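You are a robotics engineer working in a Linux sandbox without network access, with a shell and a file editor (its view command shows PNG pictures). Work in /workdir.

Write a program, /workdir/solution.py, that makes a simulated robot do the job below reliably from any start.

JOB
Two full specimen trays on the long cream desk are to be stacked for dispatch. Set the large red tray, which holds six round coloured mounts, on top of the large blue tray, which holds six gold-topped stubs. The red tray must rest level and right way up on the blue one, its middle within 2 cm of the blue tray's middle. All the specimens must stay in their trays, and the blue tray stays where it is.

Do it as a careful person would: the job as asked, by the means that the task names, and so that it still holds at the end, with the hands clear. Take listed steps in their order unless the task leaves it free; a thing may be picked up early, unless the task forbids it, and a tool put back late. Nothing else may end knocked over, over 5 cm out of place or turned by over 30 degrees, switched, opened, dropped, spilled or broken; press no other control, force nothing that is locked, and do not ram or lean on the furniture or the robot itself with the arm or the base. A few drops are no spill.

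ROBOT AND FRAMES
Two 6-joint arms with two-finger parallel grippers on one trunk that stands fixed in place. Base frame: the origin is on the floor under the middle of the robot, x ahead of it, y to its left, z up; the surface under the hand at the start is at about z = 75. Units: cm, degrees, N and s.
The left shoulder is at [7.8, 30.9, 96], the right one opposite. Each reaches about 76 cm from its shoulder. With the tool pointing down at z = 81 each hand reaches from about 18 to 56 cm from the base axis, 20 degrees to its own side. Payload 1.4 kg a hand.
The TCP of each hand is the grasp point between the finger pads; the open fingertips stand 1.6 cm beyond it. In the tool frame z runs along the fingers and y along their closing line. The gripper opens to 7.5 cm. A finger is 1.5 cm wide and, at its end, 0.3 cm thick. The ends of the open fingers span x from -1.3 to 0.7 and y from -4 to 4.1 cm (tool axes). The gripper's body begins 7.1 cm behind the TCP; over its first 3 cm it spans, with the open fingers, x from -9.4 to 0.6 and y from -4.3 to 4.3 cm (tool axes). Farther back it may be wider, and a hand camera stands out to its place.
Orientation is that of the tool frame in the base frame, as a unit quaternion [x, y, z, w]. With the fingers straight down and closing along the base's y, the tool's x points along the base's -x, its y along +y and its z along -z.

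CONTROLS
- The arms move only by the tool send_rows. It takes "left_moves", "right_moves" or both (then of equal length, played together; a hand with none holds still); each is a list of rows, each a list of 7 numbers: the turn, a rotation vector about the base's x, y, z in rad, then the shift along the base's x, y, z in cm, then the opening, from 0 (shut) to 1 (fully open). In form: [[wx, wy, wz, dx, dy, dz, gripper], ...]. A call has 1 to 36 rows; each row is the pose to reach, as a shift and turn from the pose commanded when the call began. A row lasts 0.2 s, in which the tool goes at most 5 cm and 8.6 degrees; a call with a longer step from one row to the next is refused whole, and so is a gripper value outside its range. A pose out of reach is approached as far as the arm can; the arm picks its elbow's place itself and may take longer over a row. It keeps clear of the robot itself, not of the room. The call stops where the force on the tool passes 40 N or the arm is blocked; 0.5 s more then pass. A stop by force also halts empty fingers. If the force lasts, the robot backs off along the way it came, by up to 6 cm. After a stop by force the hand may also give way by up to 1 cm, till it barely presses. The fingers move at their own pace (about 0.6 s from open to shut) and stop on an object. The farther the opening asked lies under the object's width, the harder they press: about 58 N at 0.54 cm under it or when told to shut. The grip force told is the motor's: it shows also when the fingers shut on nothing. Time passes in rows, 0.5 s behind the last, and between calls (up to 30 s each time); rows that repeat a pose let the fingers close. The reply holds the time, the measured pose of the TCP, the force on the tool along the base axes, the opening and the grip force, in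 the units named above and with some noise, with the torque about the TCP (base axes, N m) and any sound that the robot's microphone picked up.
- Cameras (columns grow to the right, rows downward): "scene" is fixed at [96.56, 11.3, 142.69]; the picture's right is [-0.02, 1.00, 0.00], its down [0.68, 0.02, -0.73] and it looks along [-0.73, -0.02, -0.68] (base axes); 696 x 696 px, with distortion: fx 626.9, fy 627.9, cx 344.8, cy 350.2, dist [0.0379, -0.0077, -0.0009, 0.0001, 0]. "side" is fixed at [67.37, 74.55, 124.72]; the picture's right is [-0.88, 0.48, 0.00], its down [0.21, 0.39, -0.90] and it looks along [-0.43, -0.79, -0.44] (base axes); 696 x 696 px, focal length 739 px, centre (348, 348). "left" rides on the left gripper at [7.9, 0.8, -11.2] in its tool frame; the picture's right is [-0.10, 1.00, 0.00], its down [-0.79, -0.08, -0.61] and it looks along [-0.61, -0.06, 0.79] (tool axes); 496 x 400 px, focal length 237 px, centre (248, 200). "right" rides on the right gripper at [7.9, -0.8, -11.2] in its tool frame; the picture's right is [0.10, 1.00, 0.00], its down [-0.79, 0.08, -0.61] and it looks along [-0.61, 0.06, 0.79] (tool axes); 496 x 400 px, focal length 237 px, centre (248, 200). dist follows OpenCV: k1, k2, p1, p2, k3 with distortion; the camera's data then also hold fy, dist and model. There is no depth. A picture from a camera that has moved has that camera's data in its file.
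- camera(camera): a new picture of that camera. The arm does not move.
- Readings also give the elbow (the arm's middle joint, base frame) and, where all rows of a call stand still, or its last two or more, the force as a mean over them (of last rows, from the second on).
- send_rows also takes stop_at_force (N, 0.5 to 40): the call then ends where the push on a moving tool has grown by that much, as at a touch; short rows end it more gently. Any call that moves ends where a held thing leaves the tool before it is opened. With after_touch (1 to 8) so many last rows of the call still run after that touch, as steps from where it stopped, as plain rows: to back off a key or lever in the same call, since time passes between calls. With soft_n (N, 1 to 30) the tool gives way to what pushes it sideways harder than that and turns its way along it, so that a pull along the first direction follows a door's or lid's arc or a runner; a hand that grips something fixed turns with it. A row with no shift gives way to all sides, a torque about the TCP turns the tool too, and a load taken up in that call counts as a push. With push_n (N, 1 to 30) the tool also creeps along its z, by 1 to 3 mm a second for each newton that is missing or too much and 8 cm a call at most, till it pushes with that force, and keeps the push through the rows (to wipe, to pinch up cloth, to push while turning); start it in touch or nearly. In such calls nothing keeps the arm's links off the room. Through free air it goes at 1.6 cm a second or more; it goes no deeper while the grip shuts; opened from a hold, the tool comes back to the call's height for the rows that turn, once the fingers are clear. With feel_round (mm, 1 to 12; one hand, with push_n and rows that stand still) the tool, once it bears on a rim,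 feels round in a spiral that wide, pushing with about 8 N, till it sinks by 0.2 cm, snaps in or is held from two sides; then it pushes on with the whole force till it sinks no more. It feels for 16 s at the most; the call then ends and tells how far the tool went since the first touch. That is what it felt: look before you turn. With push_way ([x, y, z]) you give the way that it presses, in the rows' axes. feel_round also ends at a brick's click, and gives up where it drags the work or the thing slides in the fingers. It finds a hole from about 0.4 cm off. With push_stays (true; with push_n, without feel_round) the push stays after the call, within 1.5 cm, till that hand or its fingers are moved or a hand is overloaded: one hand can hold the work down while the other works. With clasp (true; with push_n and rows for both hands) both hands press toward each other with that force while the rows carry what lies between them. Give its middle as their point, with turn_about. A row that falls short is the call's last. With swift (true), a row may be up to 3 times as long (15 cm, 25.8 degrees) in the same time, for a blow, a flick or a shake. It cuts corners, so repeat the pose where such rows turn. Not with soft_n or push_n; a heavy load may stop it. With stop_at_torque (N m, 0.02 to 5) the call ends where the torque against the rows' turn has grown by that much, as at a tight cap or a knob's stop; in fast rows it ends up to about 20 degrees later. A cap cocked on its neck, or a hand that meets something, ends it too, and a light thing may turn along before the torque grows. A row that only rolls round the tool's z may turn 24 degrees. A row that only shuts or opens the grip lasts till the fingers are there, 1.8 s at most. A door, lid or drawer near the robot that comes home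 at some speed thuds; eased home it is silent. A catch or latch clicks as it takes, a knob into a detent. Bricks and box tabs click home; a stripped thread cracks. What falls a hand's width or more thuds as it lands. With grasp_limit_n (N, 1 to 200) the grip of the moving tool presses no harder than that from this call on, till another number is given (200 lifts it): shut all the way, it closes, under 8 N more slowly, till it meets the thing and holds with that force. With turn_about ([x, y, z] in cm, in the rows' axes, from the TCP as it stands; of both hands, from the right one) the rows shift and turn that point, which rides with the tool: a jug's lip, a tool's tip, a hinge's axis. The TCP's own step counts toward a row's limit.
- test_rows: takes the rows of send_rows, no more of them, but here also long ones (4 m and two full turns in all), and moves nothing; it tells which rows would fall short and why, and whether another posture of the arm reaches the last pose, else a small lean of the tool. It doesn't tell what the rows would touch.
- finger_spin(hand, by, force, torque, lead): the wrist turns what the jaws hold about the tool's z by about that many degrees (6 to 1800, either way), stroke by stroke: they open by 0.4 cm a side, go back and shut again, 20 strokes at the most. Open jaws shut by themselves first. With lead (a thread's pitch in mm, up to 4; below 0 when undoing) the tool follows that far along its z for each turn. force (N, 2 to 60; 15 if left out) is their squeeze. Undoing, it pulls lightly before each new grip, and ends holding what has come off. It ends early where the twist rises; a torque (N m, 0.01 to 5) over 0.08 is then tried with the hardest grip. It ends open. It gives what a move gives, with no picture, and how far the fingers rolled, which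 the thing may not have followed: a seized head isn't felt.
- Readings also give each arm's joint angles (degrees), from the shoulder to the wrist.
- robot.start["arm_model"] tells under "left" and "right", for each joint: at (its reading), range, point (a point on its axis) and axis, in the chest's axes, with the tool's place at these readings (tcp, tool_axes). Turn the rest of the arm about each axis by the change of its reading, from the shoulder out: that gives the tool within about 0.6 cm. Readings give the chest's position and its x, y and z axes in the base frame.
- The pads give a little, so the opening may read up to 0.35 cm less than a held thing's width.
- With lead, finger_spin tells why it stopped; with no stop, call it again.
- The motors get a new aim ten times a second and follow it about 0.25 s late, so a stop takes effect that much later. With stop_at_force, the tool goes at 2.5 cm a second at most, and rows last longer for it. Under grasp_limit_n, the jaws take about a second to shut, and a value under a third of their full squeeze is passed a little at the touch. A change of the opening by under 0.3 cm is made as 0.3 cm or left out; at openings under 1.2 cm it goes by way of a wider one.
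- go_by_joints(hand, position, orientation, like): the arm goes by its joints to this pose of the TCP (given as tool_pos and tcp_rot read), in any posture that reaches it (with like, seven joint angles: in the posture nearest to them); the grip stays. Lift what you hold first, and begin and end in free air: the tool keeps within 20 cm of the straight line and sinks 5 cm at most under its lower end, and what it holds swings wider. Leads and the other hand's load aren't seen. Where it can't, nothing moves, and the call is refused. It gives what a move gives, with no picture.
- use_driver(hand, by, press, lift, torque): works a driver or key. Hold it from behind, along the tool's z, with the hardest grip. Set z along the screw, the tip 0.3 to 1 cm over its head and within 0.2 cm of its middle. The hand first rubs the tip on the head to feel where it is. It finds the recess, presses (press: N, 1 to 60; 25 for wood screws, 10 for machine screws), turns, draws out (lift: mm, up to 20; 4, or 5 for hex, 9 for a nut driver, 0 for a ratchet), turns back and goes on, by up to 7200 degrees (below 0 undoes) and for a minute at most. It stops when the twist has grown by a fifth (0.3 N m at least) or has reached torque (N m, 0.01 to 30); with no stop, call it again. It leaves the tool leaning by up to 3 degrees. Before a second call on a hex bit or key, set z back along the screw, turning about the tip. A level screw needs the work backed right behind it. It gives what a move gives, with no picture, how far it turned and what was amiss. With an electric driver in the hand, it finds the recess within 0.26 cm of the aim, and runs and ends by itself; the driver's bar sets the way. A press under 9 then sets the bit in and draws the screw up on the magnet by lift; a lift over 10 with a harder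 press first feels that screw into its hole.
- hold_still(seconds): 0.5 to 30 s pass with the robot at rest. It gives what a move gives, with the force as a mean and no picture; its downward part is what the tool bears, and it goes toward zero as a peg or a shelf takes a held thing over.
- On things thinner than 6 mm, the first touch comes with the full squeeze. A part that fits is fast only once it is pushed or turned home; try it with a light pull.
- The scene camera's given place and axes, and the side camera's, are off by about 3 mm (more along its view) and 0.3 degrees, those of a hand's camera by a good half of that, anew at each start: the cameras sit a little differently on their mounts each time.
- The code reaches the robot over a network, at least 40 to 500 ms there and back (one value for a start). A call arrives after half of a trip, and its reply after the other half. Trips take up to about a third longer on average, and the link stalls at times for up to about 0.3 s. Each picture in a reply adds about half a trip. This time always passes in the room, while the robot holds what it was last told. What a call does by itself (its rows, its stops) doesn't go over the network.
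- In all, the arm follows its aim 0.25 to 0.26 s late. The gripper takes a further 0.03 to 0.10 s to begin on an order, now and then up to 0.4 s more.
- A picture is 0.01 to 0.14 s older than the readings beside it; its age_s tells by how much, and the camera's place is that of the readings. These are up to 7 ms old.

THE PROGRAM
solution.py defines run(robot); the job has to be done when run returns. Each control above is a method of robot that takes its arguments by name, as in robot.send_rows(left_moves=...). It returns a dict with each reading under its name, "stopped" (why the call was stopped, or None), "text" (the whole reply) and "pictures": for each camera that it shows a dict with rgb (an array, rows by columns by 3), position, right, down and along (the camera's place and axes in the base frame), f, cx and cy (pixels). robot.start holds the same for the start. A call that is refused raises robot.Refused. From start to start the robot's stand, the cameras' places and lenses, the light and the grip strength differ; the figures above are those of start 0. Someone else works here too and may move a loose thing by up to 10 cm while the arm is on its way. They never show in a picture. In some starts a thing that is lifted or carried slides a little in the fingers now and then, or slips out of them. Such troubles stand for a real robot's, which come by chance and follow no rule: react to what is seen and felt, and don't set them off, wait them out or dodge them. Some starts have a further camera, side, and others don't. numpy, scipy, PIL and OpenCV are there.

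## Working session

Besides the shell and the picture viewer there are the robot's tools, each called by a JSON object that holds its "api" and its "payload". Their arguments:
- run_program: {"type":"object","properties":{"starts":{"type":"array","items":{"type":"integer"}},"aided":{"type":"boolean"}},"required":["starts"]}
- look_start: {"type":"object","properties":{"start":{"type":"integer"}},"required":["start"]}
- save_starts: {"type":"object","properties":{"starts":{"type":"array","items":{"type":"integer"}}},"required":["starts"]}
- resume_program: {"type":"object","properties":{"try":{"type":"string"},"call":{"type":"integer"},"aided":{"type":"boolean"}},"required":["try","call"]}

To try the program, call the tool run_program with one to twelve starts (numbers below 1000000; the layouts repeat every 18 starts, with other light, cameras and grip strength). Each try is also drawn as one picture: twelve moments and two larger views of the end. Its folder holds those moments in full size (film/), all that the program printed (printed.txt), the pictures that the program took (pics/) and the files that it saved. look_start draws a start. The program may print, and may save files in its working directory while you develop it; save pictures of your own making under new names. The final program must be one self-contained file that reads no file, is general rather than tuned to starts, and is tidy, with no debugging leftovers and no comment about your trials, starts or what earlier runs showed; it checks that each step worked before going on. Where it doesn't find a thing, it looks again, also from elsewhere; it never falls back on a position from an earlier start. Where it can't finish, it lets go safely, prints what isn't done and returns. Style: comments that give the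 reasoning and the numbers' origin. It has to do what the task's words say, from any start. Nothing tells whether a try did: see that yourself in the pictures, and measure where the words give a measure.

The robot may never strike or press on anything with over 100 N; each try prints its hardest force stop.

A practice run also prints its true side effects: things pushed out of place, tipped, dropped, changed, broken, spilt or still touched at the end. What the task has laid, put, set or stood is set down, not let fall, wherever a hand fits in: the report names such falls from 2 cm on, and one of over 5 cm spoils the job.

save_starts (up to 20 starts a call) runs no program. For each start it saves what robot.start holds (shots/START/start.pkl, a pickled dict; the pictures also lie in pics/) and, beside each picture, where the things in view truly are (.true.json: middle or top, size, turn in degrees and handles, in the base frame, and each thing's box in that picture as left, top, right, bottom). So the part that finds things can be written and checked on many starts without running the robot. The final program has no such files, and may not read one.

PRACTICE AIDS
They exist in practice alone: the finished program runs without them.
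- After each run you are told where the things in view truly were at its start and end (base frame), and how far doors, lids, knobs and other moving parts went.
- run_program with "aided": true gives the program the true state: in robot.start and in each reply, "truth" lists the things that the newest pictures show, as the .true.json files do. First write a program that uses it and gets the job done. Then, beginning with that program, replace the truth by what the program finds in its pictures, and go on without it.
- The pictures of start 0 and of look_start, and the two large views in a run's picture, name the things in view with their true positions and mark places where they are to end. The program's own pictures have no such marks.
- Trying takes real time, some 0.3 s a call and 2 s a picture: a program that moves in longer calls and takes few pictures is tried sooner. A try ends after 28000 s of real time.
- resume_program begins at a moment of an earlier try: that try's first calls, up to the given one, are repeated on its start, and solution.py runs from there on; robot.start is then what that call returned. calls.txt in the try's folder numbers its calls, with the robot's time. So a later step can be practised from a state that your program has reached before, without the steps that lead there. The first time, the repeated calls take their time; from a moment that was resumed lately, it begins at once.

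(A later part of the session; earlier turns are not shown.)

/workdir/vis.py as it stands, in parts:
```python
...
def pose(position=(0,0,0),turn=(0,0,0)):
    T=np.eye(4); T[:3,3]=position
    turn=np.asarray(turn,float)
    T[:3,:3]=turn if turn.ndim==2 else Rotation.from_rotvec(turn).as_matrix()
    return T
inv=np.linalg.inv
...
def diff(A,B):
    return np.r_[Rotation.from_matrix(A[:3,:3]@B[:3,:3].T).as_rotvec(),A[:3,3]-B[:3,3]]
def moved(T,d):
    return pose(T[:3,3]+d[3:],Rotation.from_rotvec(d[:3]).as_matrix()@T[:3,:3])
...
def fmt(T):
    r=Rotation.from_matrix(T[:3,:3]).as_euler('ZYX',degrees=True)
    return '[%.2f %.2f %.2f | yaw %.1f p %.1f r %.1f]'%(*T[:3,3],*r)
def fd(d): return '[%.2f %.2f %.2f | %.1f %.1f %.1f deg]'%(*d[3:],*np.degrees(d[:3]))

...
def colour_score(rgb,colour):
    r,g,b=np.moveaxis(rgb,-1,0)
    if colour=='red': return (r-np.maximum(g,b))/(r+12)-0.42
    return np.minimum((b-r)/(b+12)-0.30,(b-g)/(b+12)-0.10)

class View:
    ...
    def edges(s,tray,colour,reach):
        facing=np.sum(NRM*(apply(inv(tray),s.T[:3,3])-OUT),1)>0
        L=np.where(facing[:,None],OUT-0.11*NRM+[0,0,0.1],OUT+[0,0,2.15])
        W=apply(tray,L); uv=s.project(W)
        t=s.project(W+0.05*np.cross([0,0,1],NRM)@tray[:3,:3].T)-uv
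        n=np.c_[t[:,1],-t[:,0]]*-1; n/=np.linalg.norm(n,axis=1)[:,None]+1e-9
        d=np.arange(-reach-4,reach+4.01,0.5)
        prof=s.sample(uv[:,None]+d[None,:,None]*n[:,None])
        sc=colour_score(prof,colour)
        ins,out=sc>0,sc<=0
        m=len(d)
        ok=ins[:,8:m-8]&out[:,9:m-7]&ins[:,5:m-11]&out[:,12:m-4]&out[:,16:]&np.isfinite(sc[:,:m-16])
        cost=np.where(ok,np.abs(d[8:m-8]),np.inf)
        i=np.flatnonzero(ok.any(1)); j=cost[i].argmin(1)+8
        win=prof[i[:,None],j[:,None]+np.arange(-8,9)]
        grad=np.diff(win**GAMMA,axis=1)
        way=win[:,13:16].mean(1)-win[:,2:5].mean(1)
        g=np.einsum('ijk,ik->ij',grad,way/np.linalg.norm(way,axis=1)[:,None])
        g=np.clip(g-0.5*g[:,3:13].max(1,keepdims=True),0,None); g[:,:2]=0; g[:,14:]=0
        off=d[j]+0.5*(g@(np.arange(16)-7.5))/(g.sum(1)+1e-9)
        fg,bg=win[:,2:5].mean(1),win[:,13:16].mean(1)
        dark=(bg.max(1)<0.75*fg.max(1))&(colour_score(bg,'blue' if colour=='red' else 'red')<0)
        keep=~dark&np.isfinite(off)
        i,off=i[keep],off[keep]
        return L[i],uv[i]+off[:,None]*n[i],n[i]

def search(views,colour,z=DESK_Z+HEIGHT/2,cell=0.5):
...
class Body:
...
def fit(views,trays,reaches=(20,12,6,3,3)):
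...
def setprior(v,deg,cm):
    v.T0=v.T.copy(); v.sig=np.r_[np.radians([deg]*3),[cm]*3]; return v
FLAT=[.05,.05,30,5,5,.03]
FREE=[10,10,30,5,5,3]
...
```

View /workdir/pics/d.png

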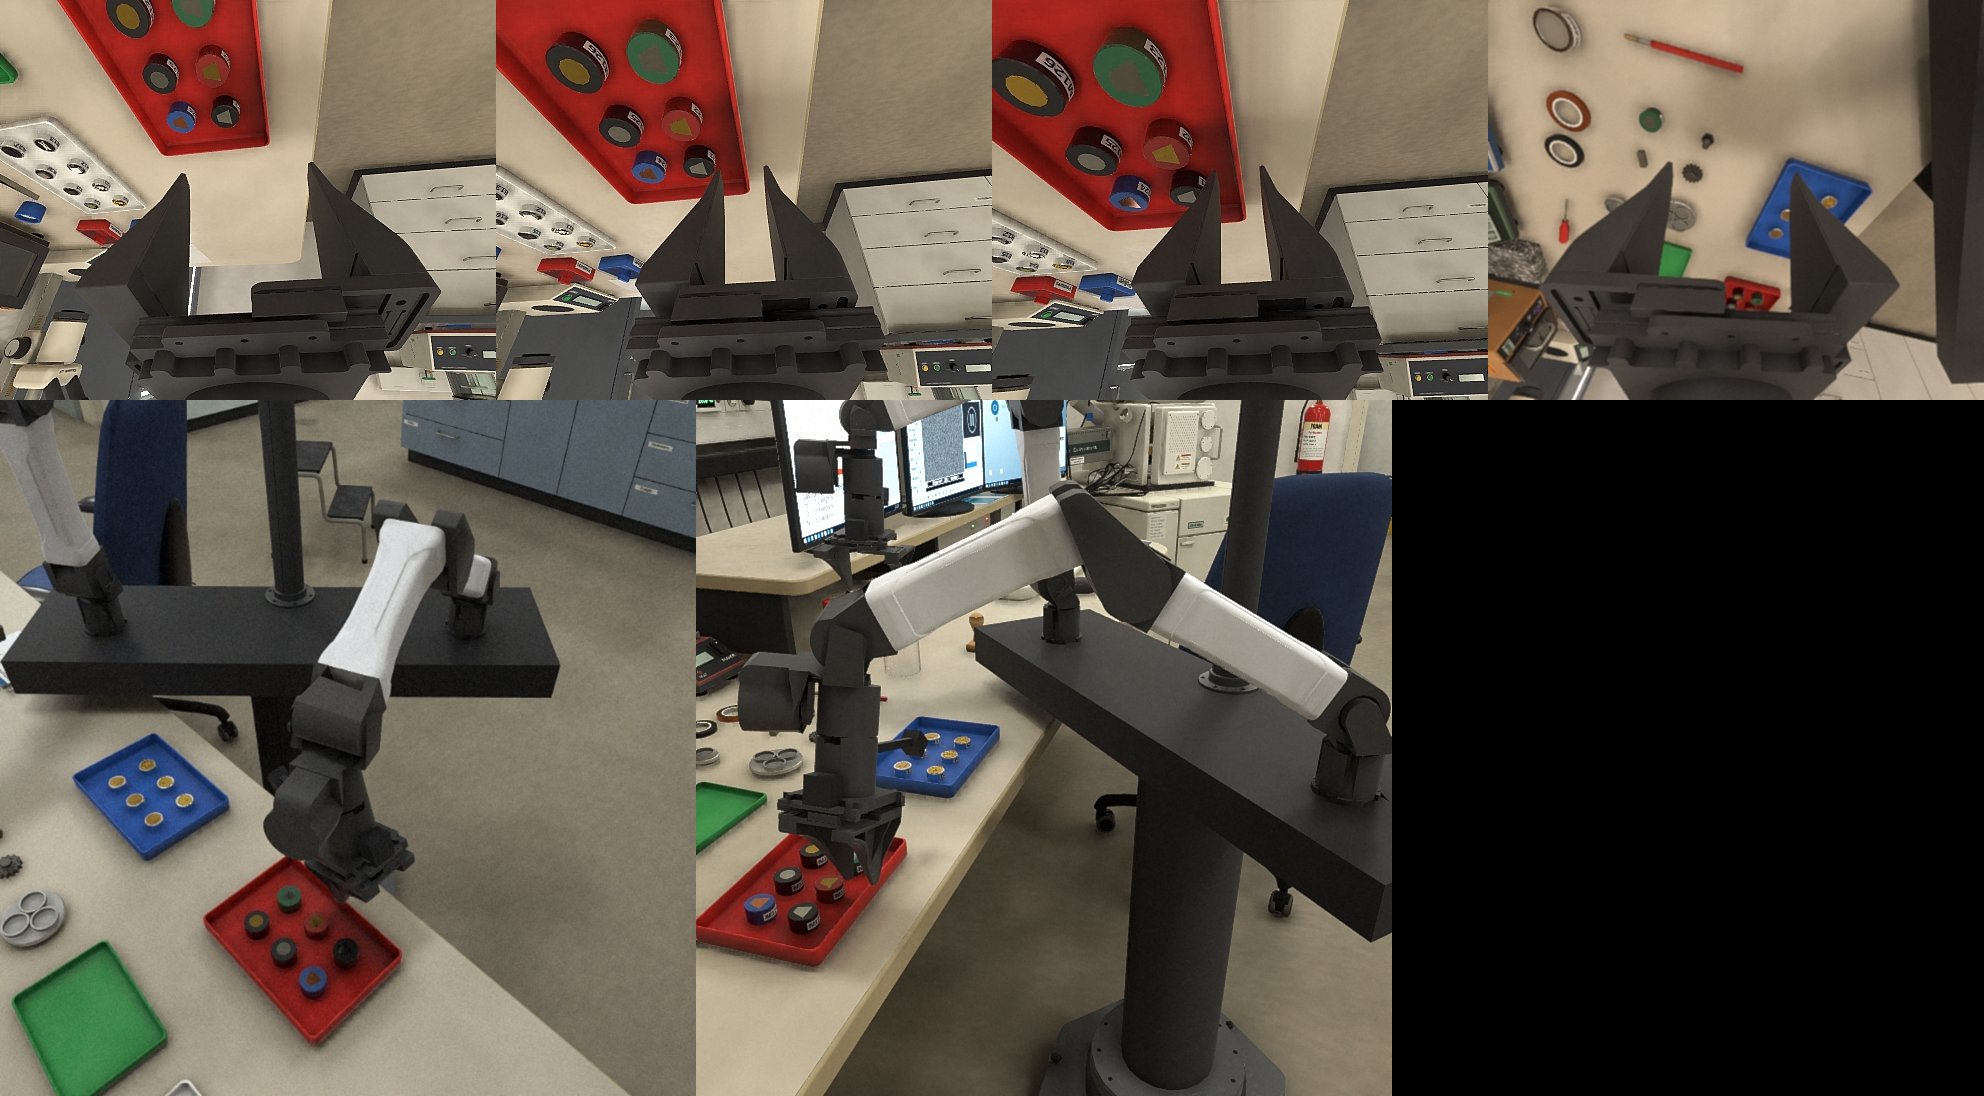

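```bash
cd /workdir; python3 - <<'E'
s=open('vis.py').read()
s=s.replace("keep=~dark&np.isfinite(off)","keep=~dark&np.isfinite(off)&((colour=='red')|(colour_score(bg,'red')<-0.1))")
open('vis.py','w').write(s)
E
cat > probe2.py <<'E'

import pickle
def tool(r,side): return pose(r[side+'_tool_pos'],Rotation.from_quat(r[side+'_tcp_rot']).as_matrix())
def run(robot):
    S={'r':robot.start}
    def send(side,d,op,speed=12,hold=2,**kw):
        n=int(np.clip(np.ceil(1.57*max(np.linalg.norm(d[3:])/(speed*.2),np.degrees(np.linalg.norm(d[:3]))/(speed/4))),2,36-hold))
        rows=[[*(d*(1-np.cos(np.pi*min(k,n)/n))/2).tolist(),op] for k in range(1,n+1+hold)]
        r0=S['r']; r=S['r']=robot.send_rows(**{side+'_moves':rows},**kw)
        print('send',side,fd(d),'got',fd(diff(tool(r,side),tool(r0,side))),r['stopped'],r[side+'_mean force'],r[side+'_moment'],r[side+'_opening'],r[side+'_grasp_force'],r[side+'_joint angles'])
        return r
    names=[c for c in ('scene','side') if c in robot.start['pictures']]
    fixed=[setprior(View(robot.start['pictures'][c]),.3,.3) for c in names]
    trays={c:Body(search(fixed,c)[1],FLAT) for c in ('red','blue')}
    fit(fixed,trays)
    cal={c:v.T for c,v in zip(names,fixed)}
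    red,blue=trays['red'].T,trays['blue'].T
    print(fmt(red),fmt(blue))
    R=np.diag([-1,1,-1.])@Rotation.from_rotvec([0,np.radians(-20),0]).as_matrix()
    grip=pose([0,6.85,2.4],R)
    W=pose(blue[:3,3]+[4,-20,20],Rotation.from_rotvec([np.radians(25),0,0]).as_matrix()@np.diag([-1,1,-1.]))
    send('right',diff(W,tool(S['r'],'right')),1,speed=20)
    err={'left':np.zeros(6),'right':np.zeros(6)}
    def look(cams=('left',),held=False,tag=''):
        nonlocal red
        vs=[];mount={}
        for c in cams:
            p=robot.camera(camera=c); v=View(p['pictures'][c])
            if c in err:
                t=tool(S['r'],c); mount[c]=inv(t)@v.read; v.T=moved(t,err[c])@mount[c]; setprior(v,*((5,1.5) if c=='left' or not held else (.05,.03)))
            else: v.T=cal[c]; setprior(v,.001,.001)
            vs.append(v)
        tr={'red':Body(red,FREE if held else FLAT if len(cams)>1 else [.001]*6)}
        if len(cams)>1: tr['blue']=Body(blue,FLAT)
        st,C=fit(vs,tr,(30,20,12,6,3,3))
        for c,v in zip(cams,vs):
            if c in err: err[c]=diff(v.T@inv(mount[c]),tool(S['r'],c))
        red=tr['red'].T
        true=moved(tool(S['r'],'left'),err['left'])
        print('  look',tag,[x[:3] for x in st.values()],'err',fd(err['left']),'vs grip',fd(diff(inv(red)@true,grip)))
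        if len(cams)>1: print('     red',fmt(red),'blue',fmt(tr['blue'].T),'rel',fmt(inv(tr['blue'].T)@red),[(t['centre'],t['yaw'],t['tilt']) for t in p.get('truth',[]) if t['name']=='spare tray'])
    def now(): return moved(tool(S['r'],'left'),err['left'])
    ALL=('left','right',*names)
    for k,h in enumerate((11,6,3,0.6,0)):
        send('left',diff(pose([0,0,h])@red@grip,now()),.33,speed=20 if k==0 else 6)
        if k==0:
            fixed=[View(robot.camera(camera=c)['pictures'][c]) for c in names]
            r2=search(fixed,'red')[1]
            if np.linalg.norm(r2[:3,3]-red[:3,3])>1.5: print('MOVED',fmt(r2)); return
        look(ALL if k==0 else ('left',))
    send('left',np.zeros(6),0,hold=5)
    look(ALL,True,'shut')
    inhand=inv(now())@red
    def carry(T,speed=4,tag=''):
        nonlocal red
        inhand=inv(now())@red
        r=send('left',diff(T@inv(inhand),now()),0,speed=speed); red=now()@inhand
        if r['stopped']: print(r['text'])
        look(ALL,True,tag)
    home=red.copy()
    carry(pose([0,0,1.5])@home,tag='lift')
    carry(pose([0,0,1.5])@home,tag='level')
    carry(pose([0,0,3.7])@home,tag='lift2')
    carry(pose([0,0,3.7])@blue@pose([17,0,0]),8,tag='half')
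    carry(pose([0,0,3.7])@blue,8,tag='over')
    carry(pose([0,0,3.2])@blue,tag='over2')
    carry(pose([0,0,2.7])@blue,tag='over3')
    carry(pose([0,0,2.1])@blue,tag='down')
    carry(pose([0,0,2.0])@blue,tag='down2')
    send('left',np.zeros(6),.3,hold=4)
    look(ALL,True,'open')
    send('left',np.r_[0,0,0,0,0,7.],.3,speed=6)
    look(ALL,True,'up')
E
cat vis.py probe2.py > solution.py
```

```text
(no output)
```

{"api": "run_program", "payload": {"starts": [0], "aided": true}}

```text
start 0: the program ran to its end; ended at 56 s after 76 calls; force stops 0; side effects: none; picture: runs/003_start0/film.png
truly, at the start (base frame, cm): spare tray middle [58.0, 5.7, 76.1], turned -135.0 degrees; spare tray middle [34.6, -17.7, 76.1], turned -135.0 degrees; silicon specimen stub middle [32.9, -23.0, 76.0], turned -135.0 degrees; pollen specimen stub middle [29.3, -19.4, 75.9], turned -135.0 degrees; silicon specimen stub middle [36.4, -19.4, 76.0], turned -135.0 degrees; pollen specimen stub middle [32.9, -15.9, 75.9], turned -135.0 degrees; silicon specimen stub middle [40.0, -15.9, 76.0], turned -135.0 degrees; pollen specimen stub middle [36.4, -12.4, 75.9], turned -135.0 degrees; magnetised broken bolt middle [42.1, -37.1, 76.4], turned -135.0 degrees; magnetised worn gear middle [47.4, -33.2, 75.7], turned -115.0 degrees; three-well stub holder middle [55.2, -26.9, 75.8], turned -135.0 degrees; polished steel mount middle [47.4, -43.1, 75.9], turned -135.0 degrees; paint brush middle [38.8, -47.5, 75.4], turned -131.0 degrees; impact test piece middle [53.0, -38.9, 75.5], turned -120.0 degrees; lab beaker middle [26.2, -55.9, 79.7], turned -135.0 degrees; polished brass mount middle [56.2, 0.4, 76.3], turned -135.0 degrees
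truly, at the end (base frame, cm): spare tray middle [34.7, -17.6, 78.3], turned -135.0 degrees; spare tray middle [34.7, -17.7, 76.1], turned -135.0 degrees; polished brass mount middle [32.9, -15.9, 78.5], turned -135.0 degrees; polished steel mount middle [36.5, -12.4, 78.5], turned -135.0 degrees; polished steel mount middle [29.4, -19.4, 78.5], turned -135.0 degrees; polished steel mount middle [36.5, -19.4, 78.5], turned -135.0 degrees; polished copper mount middle [40.0, -15.9, 78.5], turned -135.0 degrees; polished brass mount middle [32.9, -23.0, 78.5], turned -135.0 degrees; magnetised broken bolt middle [42.1, -37.1, 76.4], turned -135.0 degrees; paint brush middle [38.8, -47.5, 75.4], turned -131.0 degrees; polished steel mount middle [47.4, -43.1, 75.9], turned -135.0 degrees; magnetised worn gear middle [47.4, -33.2, 75.7], turned -115.0 degrees; impact test piece middle [53.0, -38.9, 75.5], turned -120.0 degrees; lab beaker middle [26.2, -55.9, 79.7], turned -135.0 degrees; ethanol bottle cap middle [36.1, -64.3, 87.2], turned -135.0 degrees; silver paint pot middle [50.2, -55.9, 76.1], turned -135.0 degrees
send left [0.23 0.07 -0.51 | -0.1 0.2 -0.0 deg] got [0.21 -0.04 -0.37 | -0.7 0.3 0.2 deg] None [-0.63, -0.82, -0.22] [0.29, 0.03, 0.05] 0.24 58.5 [60.7, 62.2, 0.0, 50.8, 75.3, 108.6, 110.5]
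  look down [(54, 54, 0.12), (12, 14, 0.29), (59, 59, 0.2), (10, 10, 0.31), (88, 89, 0.2), (38, 38, 0.16), (126, 127, 0.28), (80, 80, 0.18)] err [-1.10 -2.02 -0.27 | -2.2 -0.8 -3.2 deg] vs grip [0.13 0.10 -0.14 | -0.4 0.2 0.1 deg]
     red [34.54 -18.44 77.32 | yaw 45.3 p 0.6 r -0.3] blue [34.58 -18.33 75.00 | yaw 45.2 p 0.0 r -0.0] rel [-0.11 -0.05 2.32 | yaw 0.1 p 0.6 r -0.3] [([34.6, -17.8, 78.4], -135.0, 1), ([34.6, -17.7, 76.1], -135.0, 0)]
send left [0.01 0.10 -0.28 | 0.7 -0.2 -0.2 deg] got [0.07 0.14 -0.07 | 0.6 -0.1 -0.3 deg] None [-2.39, 3.56, -0.91] [0.11, 0.07, 0.04] 0.24 58.1 [60.7, 62.4, 0.0, 50.6, 75.6, 109.0, 110.2]
  look down2 [(49, 50, 0.12), (61, 61, 0.19), (11, 11, 0.35), (70, 72, 0.19), (38, 38, 0.28), (126, 128, 0.13), (80, 80, 0.19)] err [-1.45 -2.16 -0.20 | -2.2 -0.9 -2.9 deg] vs grip [-0.21 0.25 -0.07 | -0.5 0.2 0.4 deg]
     red [34.59 -18.30 77.21 | yaw 45.0 p 0.1 r 0.0] blue [34.58 -18.34 75.00 | yaw 45.2 p 0.0 r -0.0] rel [0.03 0.02 2.20 | yaw -0.2 p 0.1 r 0.0] [([34.7, -17.6, 78.3], -135.0, 0), ([34.7, -17.7, 76.1], -135.0, 0)]
send left [0.00 0.00 0.00 | 0.0 0.0 0.0 deg] got [0.11 -0.14 -0.03 | -0.4 -0.3 0.1 deg] None [-0.9, 1.09, -0.25] [0.08, 0.1, 0.0] 2.24 0.0 [60.7, 62.4, 0.0, 50.6, 75.1, 109.0, 110.4]
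  look open [(63, 66, 0.17), (53, 54, 0.18), (11, 11, 0.32), (71, 72, 0.19), (38, 38, 0.22), (111, 115, 0.13), (80, 80, 0.17)] err [-1.12 -1.99 -0.26 | -2.4 -0.9 -3.4 deg] vs grip [0.12 -0.04 -0.16 | -1.2 0.5 0.1 deg]
     red [34.59 -18.30 77.20 | yaw 45.0 p 0.1 r 0.1] blue [34.58 -18.34 75.00 | yaw 45.2 p 0.0 r -0.0] rel [0.03 0.02 2.20 | yaw -0.2 p 0.1 r 0.1] [([34.7, -17.6, 78.3], -135.0, 0), ([34.7, -17.7, 76.1], -135.0, 0)]
send left [0.00 0.00 7.00 | 0.0 0.0 0.0 deg] got [0.21 -0.16 6.33 | -0.5 -0.4 0.2 deg] None [3.65, -6.84, -0.06] [-0.05, 0.05, -0.03] 2.24 0.1 [60.6, 61.3, 0.0, 38.3, 87.9, 109.1, 110.3]
  look up [(78, 78, 0.14), (69, 69, 0.18), (11, 11, 0.31), (93, 95, 0.17), (38, 38, 0.21), (150, 152, 0.14), (80, 80, 0.17)] err [-0.98 -2.04 -0.34 | -2.6 -0.9 -3.4 deg] vs grip [0.24 -0.40 6.11 | -1.9 0.7 0.1 deg]
     red [34.60 -18.33 77.19 | yaw 45.1 p 0.1 r 0.1] blue [34.58 -18.34 75.00 | yaw 45.3 p 0.0 r -0.0] rel [0.02 -0.00 2.19 | yaw -0.1 p 0.1 r 0.1] [([34.7, -17.6, 78.3], -135.0, 0), ([34.7, -17.7, 76.1], -135.0, 0)]
```

```bash
cd /workdir; cut -c1-290 runs/003_start0/printed.txt | head -42; cat > last.py <<'E'
import cv2,glob,numpy as np,sys
d=glob.glob('runs/%s*'%sys.argv[1])[0]; upto=int(sys.argv[2]) if len(sys.argv)>2 else 9999
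def g(c,shape):
    f=[x for x in sorted(glob.glob(d+'/pics/*_%s.png'%c)) if int(x.split('/')[-1].split('_')[0])<=upto]
    print(f[-1:])
    return cv2.imread(f[-1]) if f else np.zeros(shape,np.uint8)
h=np.vstack([g('left',0),g('right',0)])
o=[cv2.copyMakeBorder(g(c,(696,696,3)),0,104,0,0,0) for c in('scene','side')]
cv2.imwrite('pics/d.png',np.hstack([h,*o]))
E
ls runs/003_start0/pics | grep png | tr '\n' ' '; python3 last.py 003 62
```

```text
[57.94 5.18 74.99 | yaw 45.1 p -0.0 r 0.0] [34.54 -18.33 75.00 | yaw 45.1 p 0.0 r -0.0]
send right [6.41 -15.88 -4.92 | 24.8 -0.8 -0.2 deg] got [6.27 -15.75 -4.88 | 24.4 -0.7 -0.3 deg] None [-5.84, 3.96, -2.25] [-0.08, -0.01, -0.05] 7.5 0.1 [-22.4, 31.7, 0.0, 74.4, 83.8, 67.3, -24.2]
send left [24.97 -33.50 -8.56 | 7.2 -19.2 44.1 deg] got [25.04 -33.47 -8.22 | 6.8 -19.4 44.2 deg] None [-8.56, 5.19, -1.36] [-0.05, 0.02, -0.03] 2.51 0.0 [24.5, 58.6, 0.0, 37.4, 76.4, 108.6, 68.5]
  look  [(96, 96, 0.13), (162, 162, 0.14), (112, 115, 0.23), (105, 119, 0.34), (156, 158, 0.27), (158, 158, 0.18), (131, 131, 0.14)] err [0.09 -0.98 -0.10 | -0.7 -2.2 -3.2 deg] vs grip [-0.57 -0.77 11.24 | -2.5 -1.1 -3.1 deg]
     red [57.95 5.19 74.99 | yaw 45.1 p -0.0 r 0.0] blue [34.55 -18.33 75.00 | yaw 45.2 p 0.0 r -0.0] rel [33.18 -0.01 -0.01 | yaw -0.0 p -0.0 r 0.0] [([58.0, 5.7, 76.1], -135.0, 0), ([34.6, -17.7, 76.1], -135.0, 0)]
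send left [-0.14 0.95 -5.24 | 1.0 2.6 3.1 deg] got [-0.05 0.71 -4.82 | 1.1 2.3 2.3 deg] None [1.53, -0.94, 1.54] [0.02, 0.02, -0.05] 2.51 0.0 [23.8, 61.5, 0.0, 42.6, 71.4, 108.8, 70.2]
  look  [(84, 84, 0.11)] err [-0.18 -1.20 -0.02 | -1.0 -2.4 -3.4 deg] vs grip [-0.45 -0.19 6.50 | -0.4 -0.2 -1.1 deg]
send left [0.18 0.46 -3.50 | 0.1 0.4 1.1 deg] got [0.08 0.30 -3.59 | 0.1 0.7 1.3 deg] None [0.9, -0.88, 1.26] [0.04, 0.05, -0.03] 2.51 0.0 [23.4, 63.7, 0.0, 46.4, 66.3, 108.8, 71.1]
  look  [(73, 73, 0.1)] err [-0.35 -1.23 0.06 | -0.9 -2.5 -3.2 deg] vs grip [-0.33 0.05 2.99 | 0.2 0.1 0.4 deg]
send left [0.27 0.20 -2.39 | -0.0 -0.2 -0.4 deg] got [0.36 0.18 -2.33 | -0.1 -0.4 0.1 deg] None [1.43, -1.27, 1.39] [0.02, 0.06, 0.03] 2.51 0.1 [23.1, 65.4, 0.0, 48.5, 62.1, 108.8, 70.9]
  look  [(69, 69, 0.1)] err [-0.40 -1.16 0.12 | -1.1 -2.5 -3.2 deg] vs grip [0.08 0.01 0.72 | -0.4 0.0 0.5 deg]
send left [-0.04 -0.06 -0.72 | 0.3 0.2 -0.5 deg] got [-0.05 0.02 -0.83 | 0.0 0.1 -0.4 deg] None [2.0, -1.57, 1.01] [0.0, 0.04, 0.02] 2.51 0.0 [23.1, 65.8, 0.0, 49.7, 60.4, 108.8, 70.5]
  look  [(65, 65, 0.13)] err [-0.49 -1.14 0.14 | -1.2 -2.6 -3.2 deg] vs grip [0.00 0.14 -0.09 | -0.4 0.0 0.0 deg]
send left [0.00 0.00 0.00 | 0.0 0.0 0.0 deg] got [-0.03 0.03 -0.06 | 0.1 0.1 0.0 deg] None [1.74, -1.02, 1.46] [0.02, 0.14, 0.08] 0.24 58.3 [23.1, 65.8, 0.0, 49.9, 60.4, 108.8, 70.5]
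  look shut [(52, 53, 0.16), (151, 158, 0.2), (107, 114, 0.21), (88, 94, 0.39), (159, 160, 0.29), (118, 119, 0.19), (134, 134, 0.12)] err [-0.88 -1.38 0.25 | -0.8 -2.6 -2.6 deg] vs grip [-0.46 0.24 -0.05 | -0.1 -0.3 0.8 deg]
     red [57.92 5.22 75.00 | yaw 45.0 p 0.1 r 0.0] blue [34.55 -18.32 75.01 | yaw 45.2 p 0.0 r -0.0] rel [33.16 0.01 -0.00 | yaw -0.2 p 0.1 r 0.0] [([58.0, 5.7, 76.1], -135.0, 0), ([34.6, -17.7, 76.1], -135.0, 0)]
send left [0.00 0.00 1.50 | -0.0 -0.0 0.0 deg] got [-0.22 0.12 0.23 | 0.3 0.5 0.1 deg] None [0.07, -0.32, -2.34] [-0.04, -0.03, 0.0] 0.24 58.6 [23.1, 65.7, 0.0, 49.5, 61.4, 108.9, 70.5]
  look lift [(50, 50, 0.1), (152, 159, 0.24), (111, 114, 0.29), (74, 83, 0.39), (153, 159, 0.25), (115, 116, 0.2), (133, 133, 0.13)] err [-0.81 -1.38 0.16 | -0.8 -2.5 -2.5 deg] vs grip [-0.40 0.21 -0.05 | 0.1 -0.2 0.9 deg]
     red [57.69 5.34 75.08 | yaw 45.0 p 0.2 r 0.5] blue [34.55 -18.32 75.01 | yaw 45.2 p 0.0 r -0.0] rel [33.09 0.27 0.08 | yaw -0.1 p 0.2 r 0.5] [([57.7, 5.8, 76.2], -135.0, 0), ([34.6, -17.7, 76.1], -135.0, 0)]
send left [0.21 -0.11 1.36 | -0.3 -0.4 -0.0 deg] got [-0.61 0.24 1.16 | 0.8 1.9 -0.2 deg] None [-8.47, 3.52, -2.5] [0.1, 0.13, 0.05] 0.24 57.7 [23.1, 65.7, 0.0, 46.9, 66.0, 108.9, 70.5]
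  look level [(49, 49, 0.08), (142, 145, 0.35), (103, 114, 0.32), (58, 60, 0.3), (157, 158, 0.29), (54, 57, 0.17), (133, 133, 0.13)] err [-0.77 -1.31 -0.01 | -1.0 -2.5 -2.8 deg] vs grip [-0.35 0.22 -0.07 | -0.1 -0.1 0.6 deg]
     red [57.00 5.64 75.84 | yaw 45.0 p 0.9 r 2.6] blue [34.55 -18.32 75.00 | yaw 45.1 p 0.0 r -0.0] rel [32.82 1.02 0.84 | yaw -0.1 p 0.9 r 2.6] [([57.1, 6.1, 76.9], -135.0, 3), ([34.6, -17.7, 76.1], -135.0, 0)]
send left [0.81 -0.38 2.55 | -1.2 -2.4 0.0 deg] got [0.57 -0.16 1.55 | -0.5 -1.1 0.1 deg] None [-4.68, 1.88, -4.08] [0.11, 0.13, 0.01] 0.24 58.1 [23.1, 65.1, 0.0, 44.4, 67.8, 108.8, 70.3]
  look lift2 [(50, 50, 0.09), (122, 124, 0.4), (107, 113, 0.3), (63, 66, 0.31), (153, 156, 0.28), (69, 69, 0.22), (127, 127, 0.17)] err [-0.77 -1.36 -0.05 | -0.8 -2.3 -2.7 deg] vs grip [-0.41 0.24 -0.07 | -0.3 -0.1 0.9 deg]
     red [57.65 5.43 77.42 | yaw 44.8 p 0.6 r 1.9] blue [34.55 -18.33 75.00 | yaw 45.2 p 0.0 r -0.0] rel [33.13 0.38 2.42 | yaw -0.3 p 0.6 r 1.9] [([57.7, 5.9, 78.5], -135.0, 2), ([34.6, -17.7, 76.1], -135.0, 0)]
send left [-11.21 -11.70 1.04 | -0.9 -1.8 0.3 deg] got [-10.87 -11.33 1.19 | -0.7 -1.9 -0.2 deg] None [0.78, 0.52, -4.25] [0.11, 0.17, -0.07] 0.24 58.5 [41.1, 53.6, 0.0, 63.7, 64.4, 109.4, 89.3]
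  look half [(63, 64, 0.24), (129, 139, 0.31), (76, 82, 0.32), (76, 79, 0.32), (90, 92, 0.29), (87, 87, 0.17), (64, 64, 0.21)] err [-0.62 -1.37 0.03 | -1.7 -2.0 -3.1 deg] vs grip [0.19 0.11 -0.18 | -0.6 0.0 -0.1 deg]
     red [46.51 -6.27 79.05 | yaw 45.3 p 0.5 r -0.1] blue [34.53 -18.34 75.00 | yaw 45.1 p 0.0 r -0.0] rel [17.01 0.03 4.05 | yaw 0.1 p 0.5 r -0.1] [([46.6, -5.7, 80.1], -135.0, 0), ([34.6, -17.7, 76.1], -135.0, 0)]
send left [-11.97 -12.07 -0.33 | 0.4 -0.2 -0.1 deg] got [-11.49 -12.09 0.79 | 0.0 -2.3 -0.2 deg] None [-3.24, 7.88, -2.55] [0.18, 0.1, -0.07] 0.24 58.2 [61.4, 61.6, 0.0, 46.9, 79.0, 109.7, 110.7]
  look over [(42, 45, 0.24), (32, 32, 0.19), (67, 67, 0.21), (19, 20, 0.28), (65, 65, 0.21), (48, 49, 0.23), (87, 89, 0.14), (95, 95, 0.22)] err [-0.89 -1.92 -0.25 | -2.0 -0.9 -2.9 deg] vs grip [0.18 0.11 -0.13 | -0.5 0.3 0.2 deg]
     red [34.79 -18.92 79.65 | yaw 45.0 p -0.4 r -1.2] blue [34.55 -18.32 75.00 | yaw 45.1 p 0.0 r 0.0] rel [-0.26 -0.59 4.65 | yaw -0.1 p -0.4 r -1.2] [([34.9, -18.2, 80.7], -135.0, 1), ([34.6, -17.7, 76.1], -135.0, 0)]
send left [-0.21 0.56 -1.30 | 0.6 1.2 0.1 deg] got [-0.23 0.32 -1.08 | 0.6 0.9 0.3 deg] None [-1.04, 1.38, -1.44] [0.2, 0.12, -0.01] 0.24 57.9 [61.2, 62.1, 0.0, 48.4, 78.0, 109.2, 110.7]
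  look over2 [(47, 51, 0.2), (24, 28, 0.15), (65, 66, 0.2), (25, 25, 0.3), (59, 60, 0.21), (45, 45, 0.13), (89, 90, 0.12), (87, 87, 0.21)] err [-0.93 -1.92 -0.21 | -2.3 -0.5 -3.0 deg] vs grip [0.25 0.08 -0.09 | -0.4 0.7 0.3 deg]
     red [34.42 -18.61 78.44 | yaw 45.1 p -0.1 r -0.2] blue [34.57 -18.33 75.00 | yaw 45.2 p 0.0 r -0.0] rel [-0.30 -0.09 3.44 | yaw -0.1 p -0.2 r -0.2] [([34.5, -17.9, 79.5], -135.0, 0), ([34.6, -17.7, 76.1], -135.0, 0)]
send left [0.12 0.27 -0.71 | 0.0 0.3 0.1 deg] got [-0.02 0.24 -0.76 | 0.3 0.1 0.1 deg] None [-0.04, -0.13, -0.98] [0.19, 0.14, -0.01] 0.24 57.9 [61.1, 62.1, 0.0, 50.3, 76.3, 109.1, 110.7]
  look over3 [(41, 42, 0.19), (0, 1, 9), (61, 66, 0.27), (28, 28, 0.22), (87, 87, 0.19), (64, 64, 0.22), (127, 130, 0.16), (82, 82, 0.2)] err [-1.41 -2.11 -0.24 | -2.2 -0.9 -2.8 deg] vs grip [-0.14 0.26 -0.07 | -0.5 0.2 0.4 deg]
     red [34.32 -18.39 77.62 | yaw 45.2 p -0.2 r -0.1] blue [34.57 -18.34 75.00 | yaw 45.2 p 0.0 r -0.0] rel [-0.21 0.14 2.62 | yaw -0.0 p -0.2 r -0.0] [([34.4, -17.7, 78.7], -135.0, 0), ([34.6, -17.7, 76.1], -135.0, 0)]
send left [0.23 0.07 -0.51 | -0.1 0.2 -0.0 deg] got [0.21 -0.04 -0.37 | -0.7 0.3 0.2 deg] None [-0.63, -0.82, -0.22] [0.29, 0.03, 0.05] 0.24 58.5 [60.7, 62.2, 0.0, 50.8, 75.3, 108.6, 110.5]
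  look down [(54, 54, 0.12), (12, 14, 0.29), (59, 59, 0.2), (10, 10, 0.31), (88, 89, 0.2), (38, 38, 0.16), (126, 127, 0.28), (80, 80, 0.18)] err [-1.10 -2.02 -0.27 | -2.2 -0.8 -3.2 deg] vs grip [0.13 0.10 -0.14 | -0.4 0.2 0.1 deg]
     red [34.54 -18.44 77.32 | yaw 45.3 p 0.6 r -0.3] blue [34.58 -18.33 75.00 | yaw 45.2 p 0.0 r -0.0] rel [-0.11 -0.05 2.32 | yaw 0.1 p 0.6 r -0.3] [([34.6, -17.8, 78.4], -135.0, 1), ([34.6, -17.7, 76.1], -135.0, 0)]
send left [0.01 0.10 -0.28 | 0.7 -0.2 -0.2 deg] got [0.07 0.14 -0.07 | 0.6 -0.1 -0.3 deg] None [-2.39, 3.56, -0.91] [0.11, 0.07, 0.04] 0.24 58.1 [60.7, 62.4, 0.0, 50.6, 75.6, 109.0, 110.2]
  look down2 [(49, 50, 0.12), (61, 61, 0.19), (11, 11, 0.35), (70, 72, 0.19), (38, 38, 0.28), (126, 128, 0.13), (80, 80, 0.19)] err [-1.45 -2.16 -0.20 | -2.2 -0.9 -2.9 deg] vs grip [-0.21 0.25 -0.07 | -0.5 0.2 0.4 deg]
000_left.png 000_right.png 000_scene.png 000_side.png 004_scene.png 005_side.png 006_left.png 007_right.png 008_scene.png 009_side.png 011_left.png 014_left.png 016_left.png 018_left.png 021_left.png 022_right.png 023_scene.png 024_side.png 026_left.png 027_right.png 028_scene.png 029_side.png 031_left.png 032_right.png 033_scene.png 034_side.png 036_left.png 037_right.png 038_scene.png 039_side.png 041_left.png 042_right.png 044_scene.png 045_side.png 047_left.png 048_right.png 050_scene.png 051_side.png 053_left.png 054_right.png 055_scene.png 056_side.png 058_left.png 059_right.png 060_scene.png 061_side.png 063_left.png 064_right.png 065_scene.png 066_side.png 068_left.png 069_right.png 070_scene.png 071_side.png 073_left.png 074_right.png 075_scene.png 076_side.png 078_left.png 079_right.png 080_scene.png 081_side.png ['runs/003_start0/pics/058_left.png']
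['runs/003_start0/pics/059_right.png']
['runs/003_start0/pics/060_scene.png']
['runs/003_start0/pics/061_side.png']
```

View /workdir/pics/d.png

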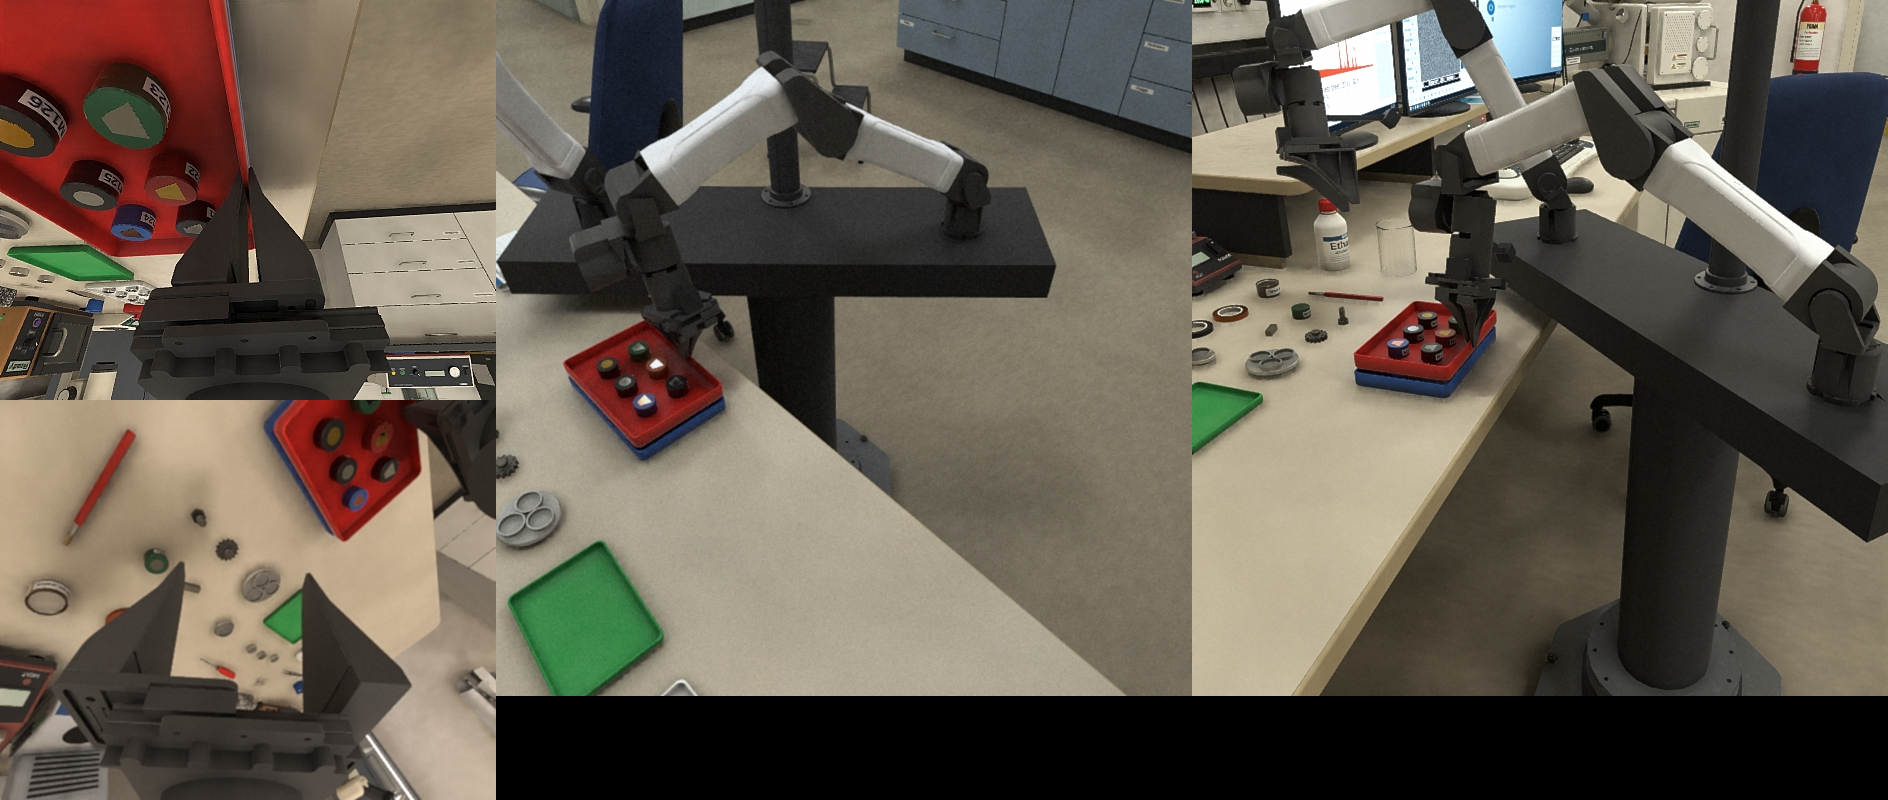

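View /workdir/runs/003_start0/film.png

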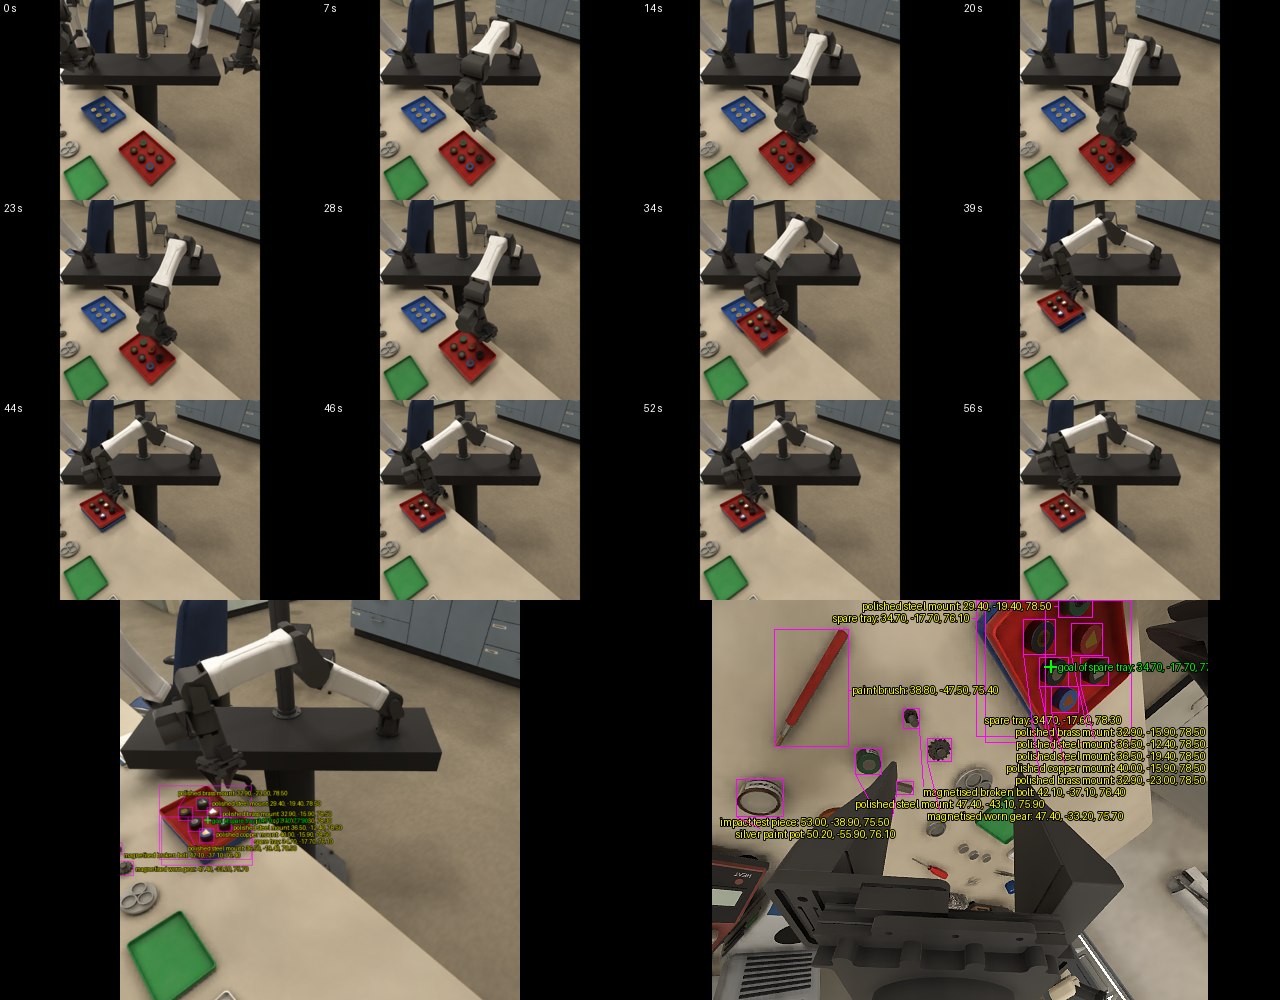

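```bash
cd /workdir; cat > summ.py <<'E'
import sys,glob,re
for d in sorted(glob.glob('runs/*')):
    n=int(d.split('/')[1][:3])
    if int(sys.argv[1])<=n<=int(sys.argv[2]):
        print('==',d)
        for l in open(d+'/printed.txt'):
            if re.search(sys.argv[3] if len(sys.argv)>3 else '',l): print(l.rstrip()[:int(sys.argv[4]) if len(sys.argv)>4 else 220])
E
```

```text
(no output)
```

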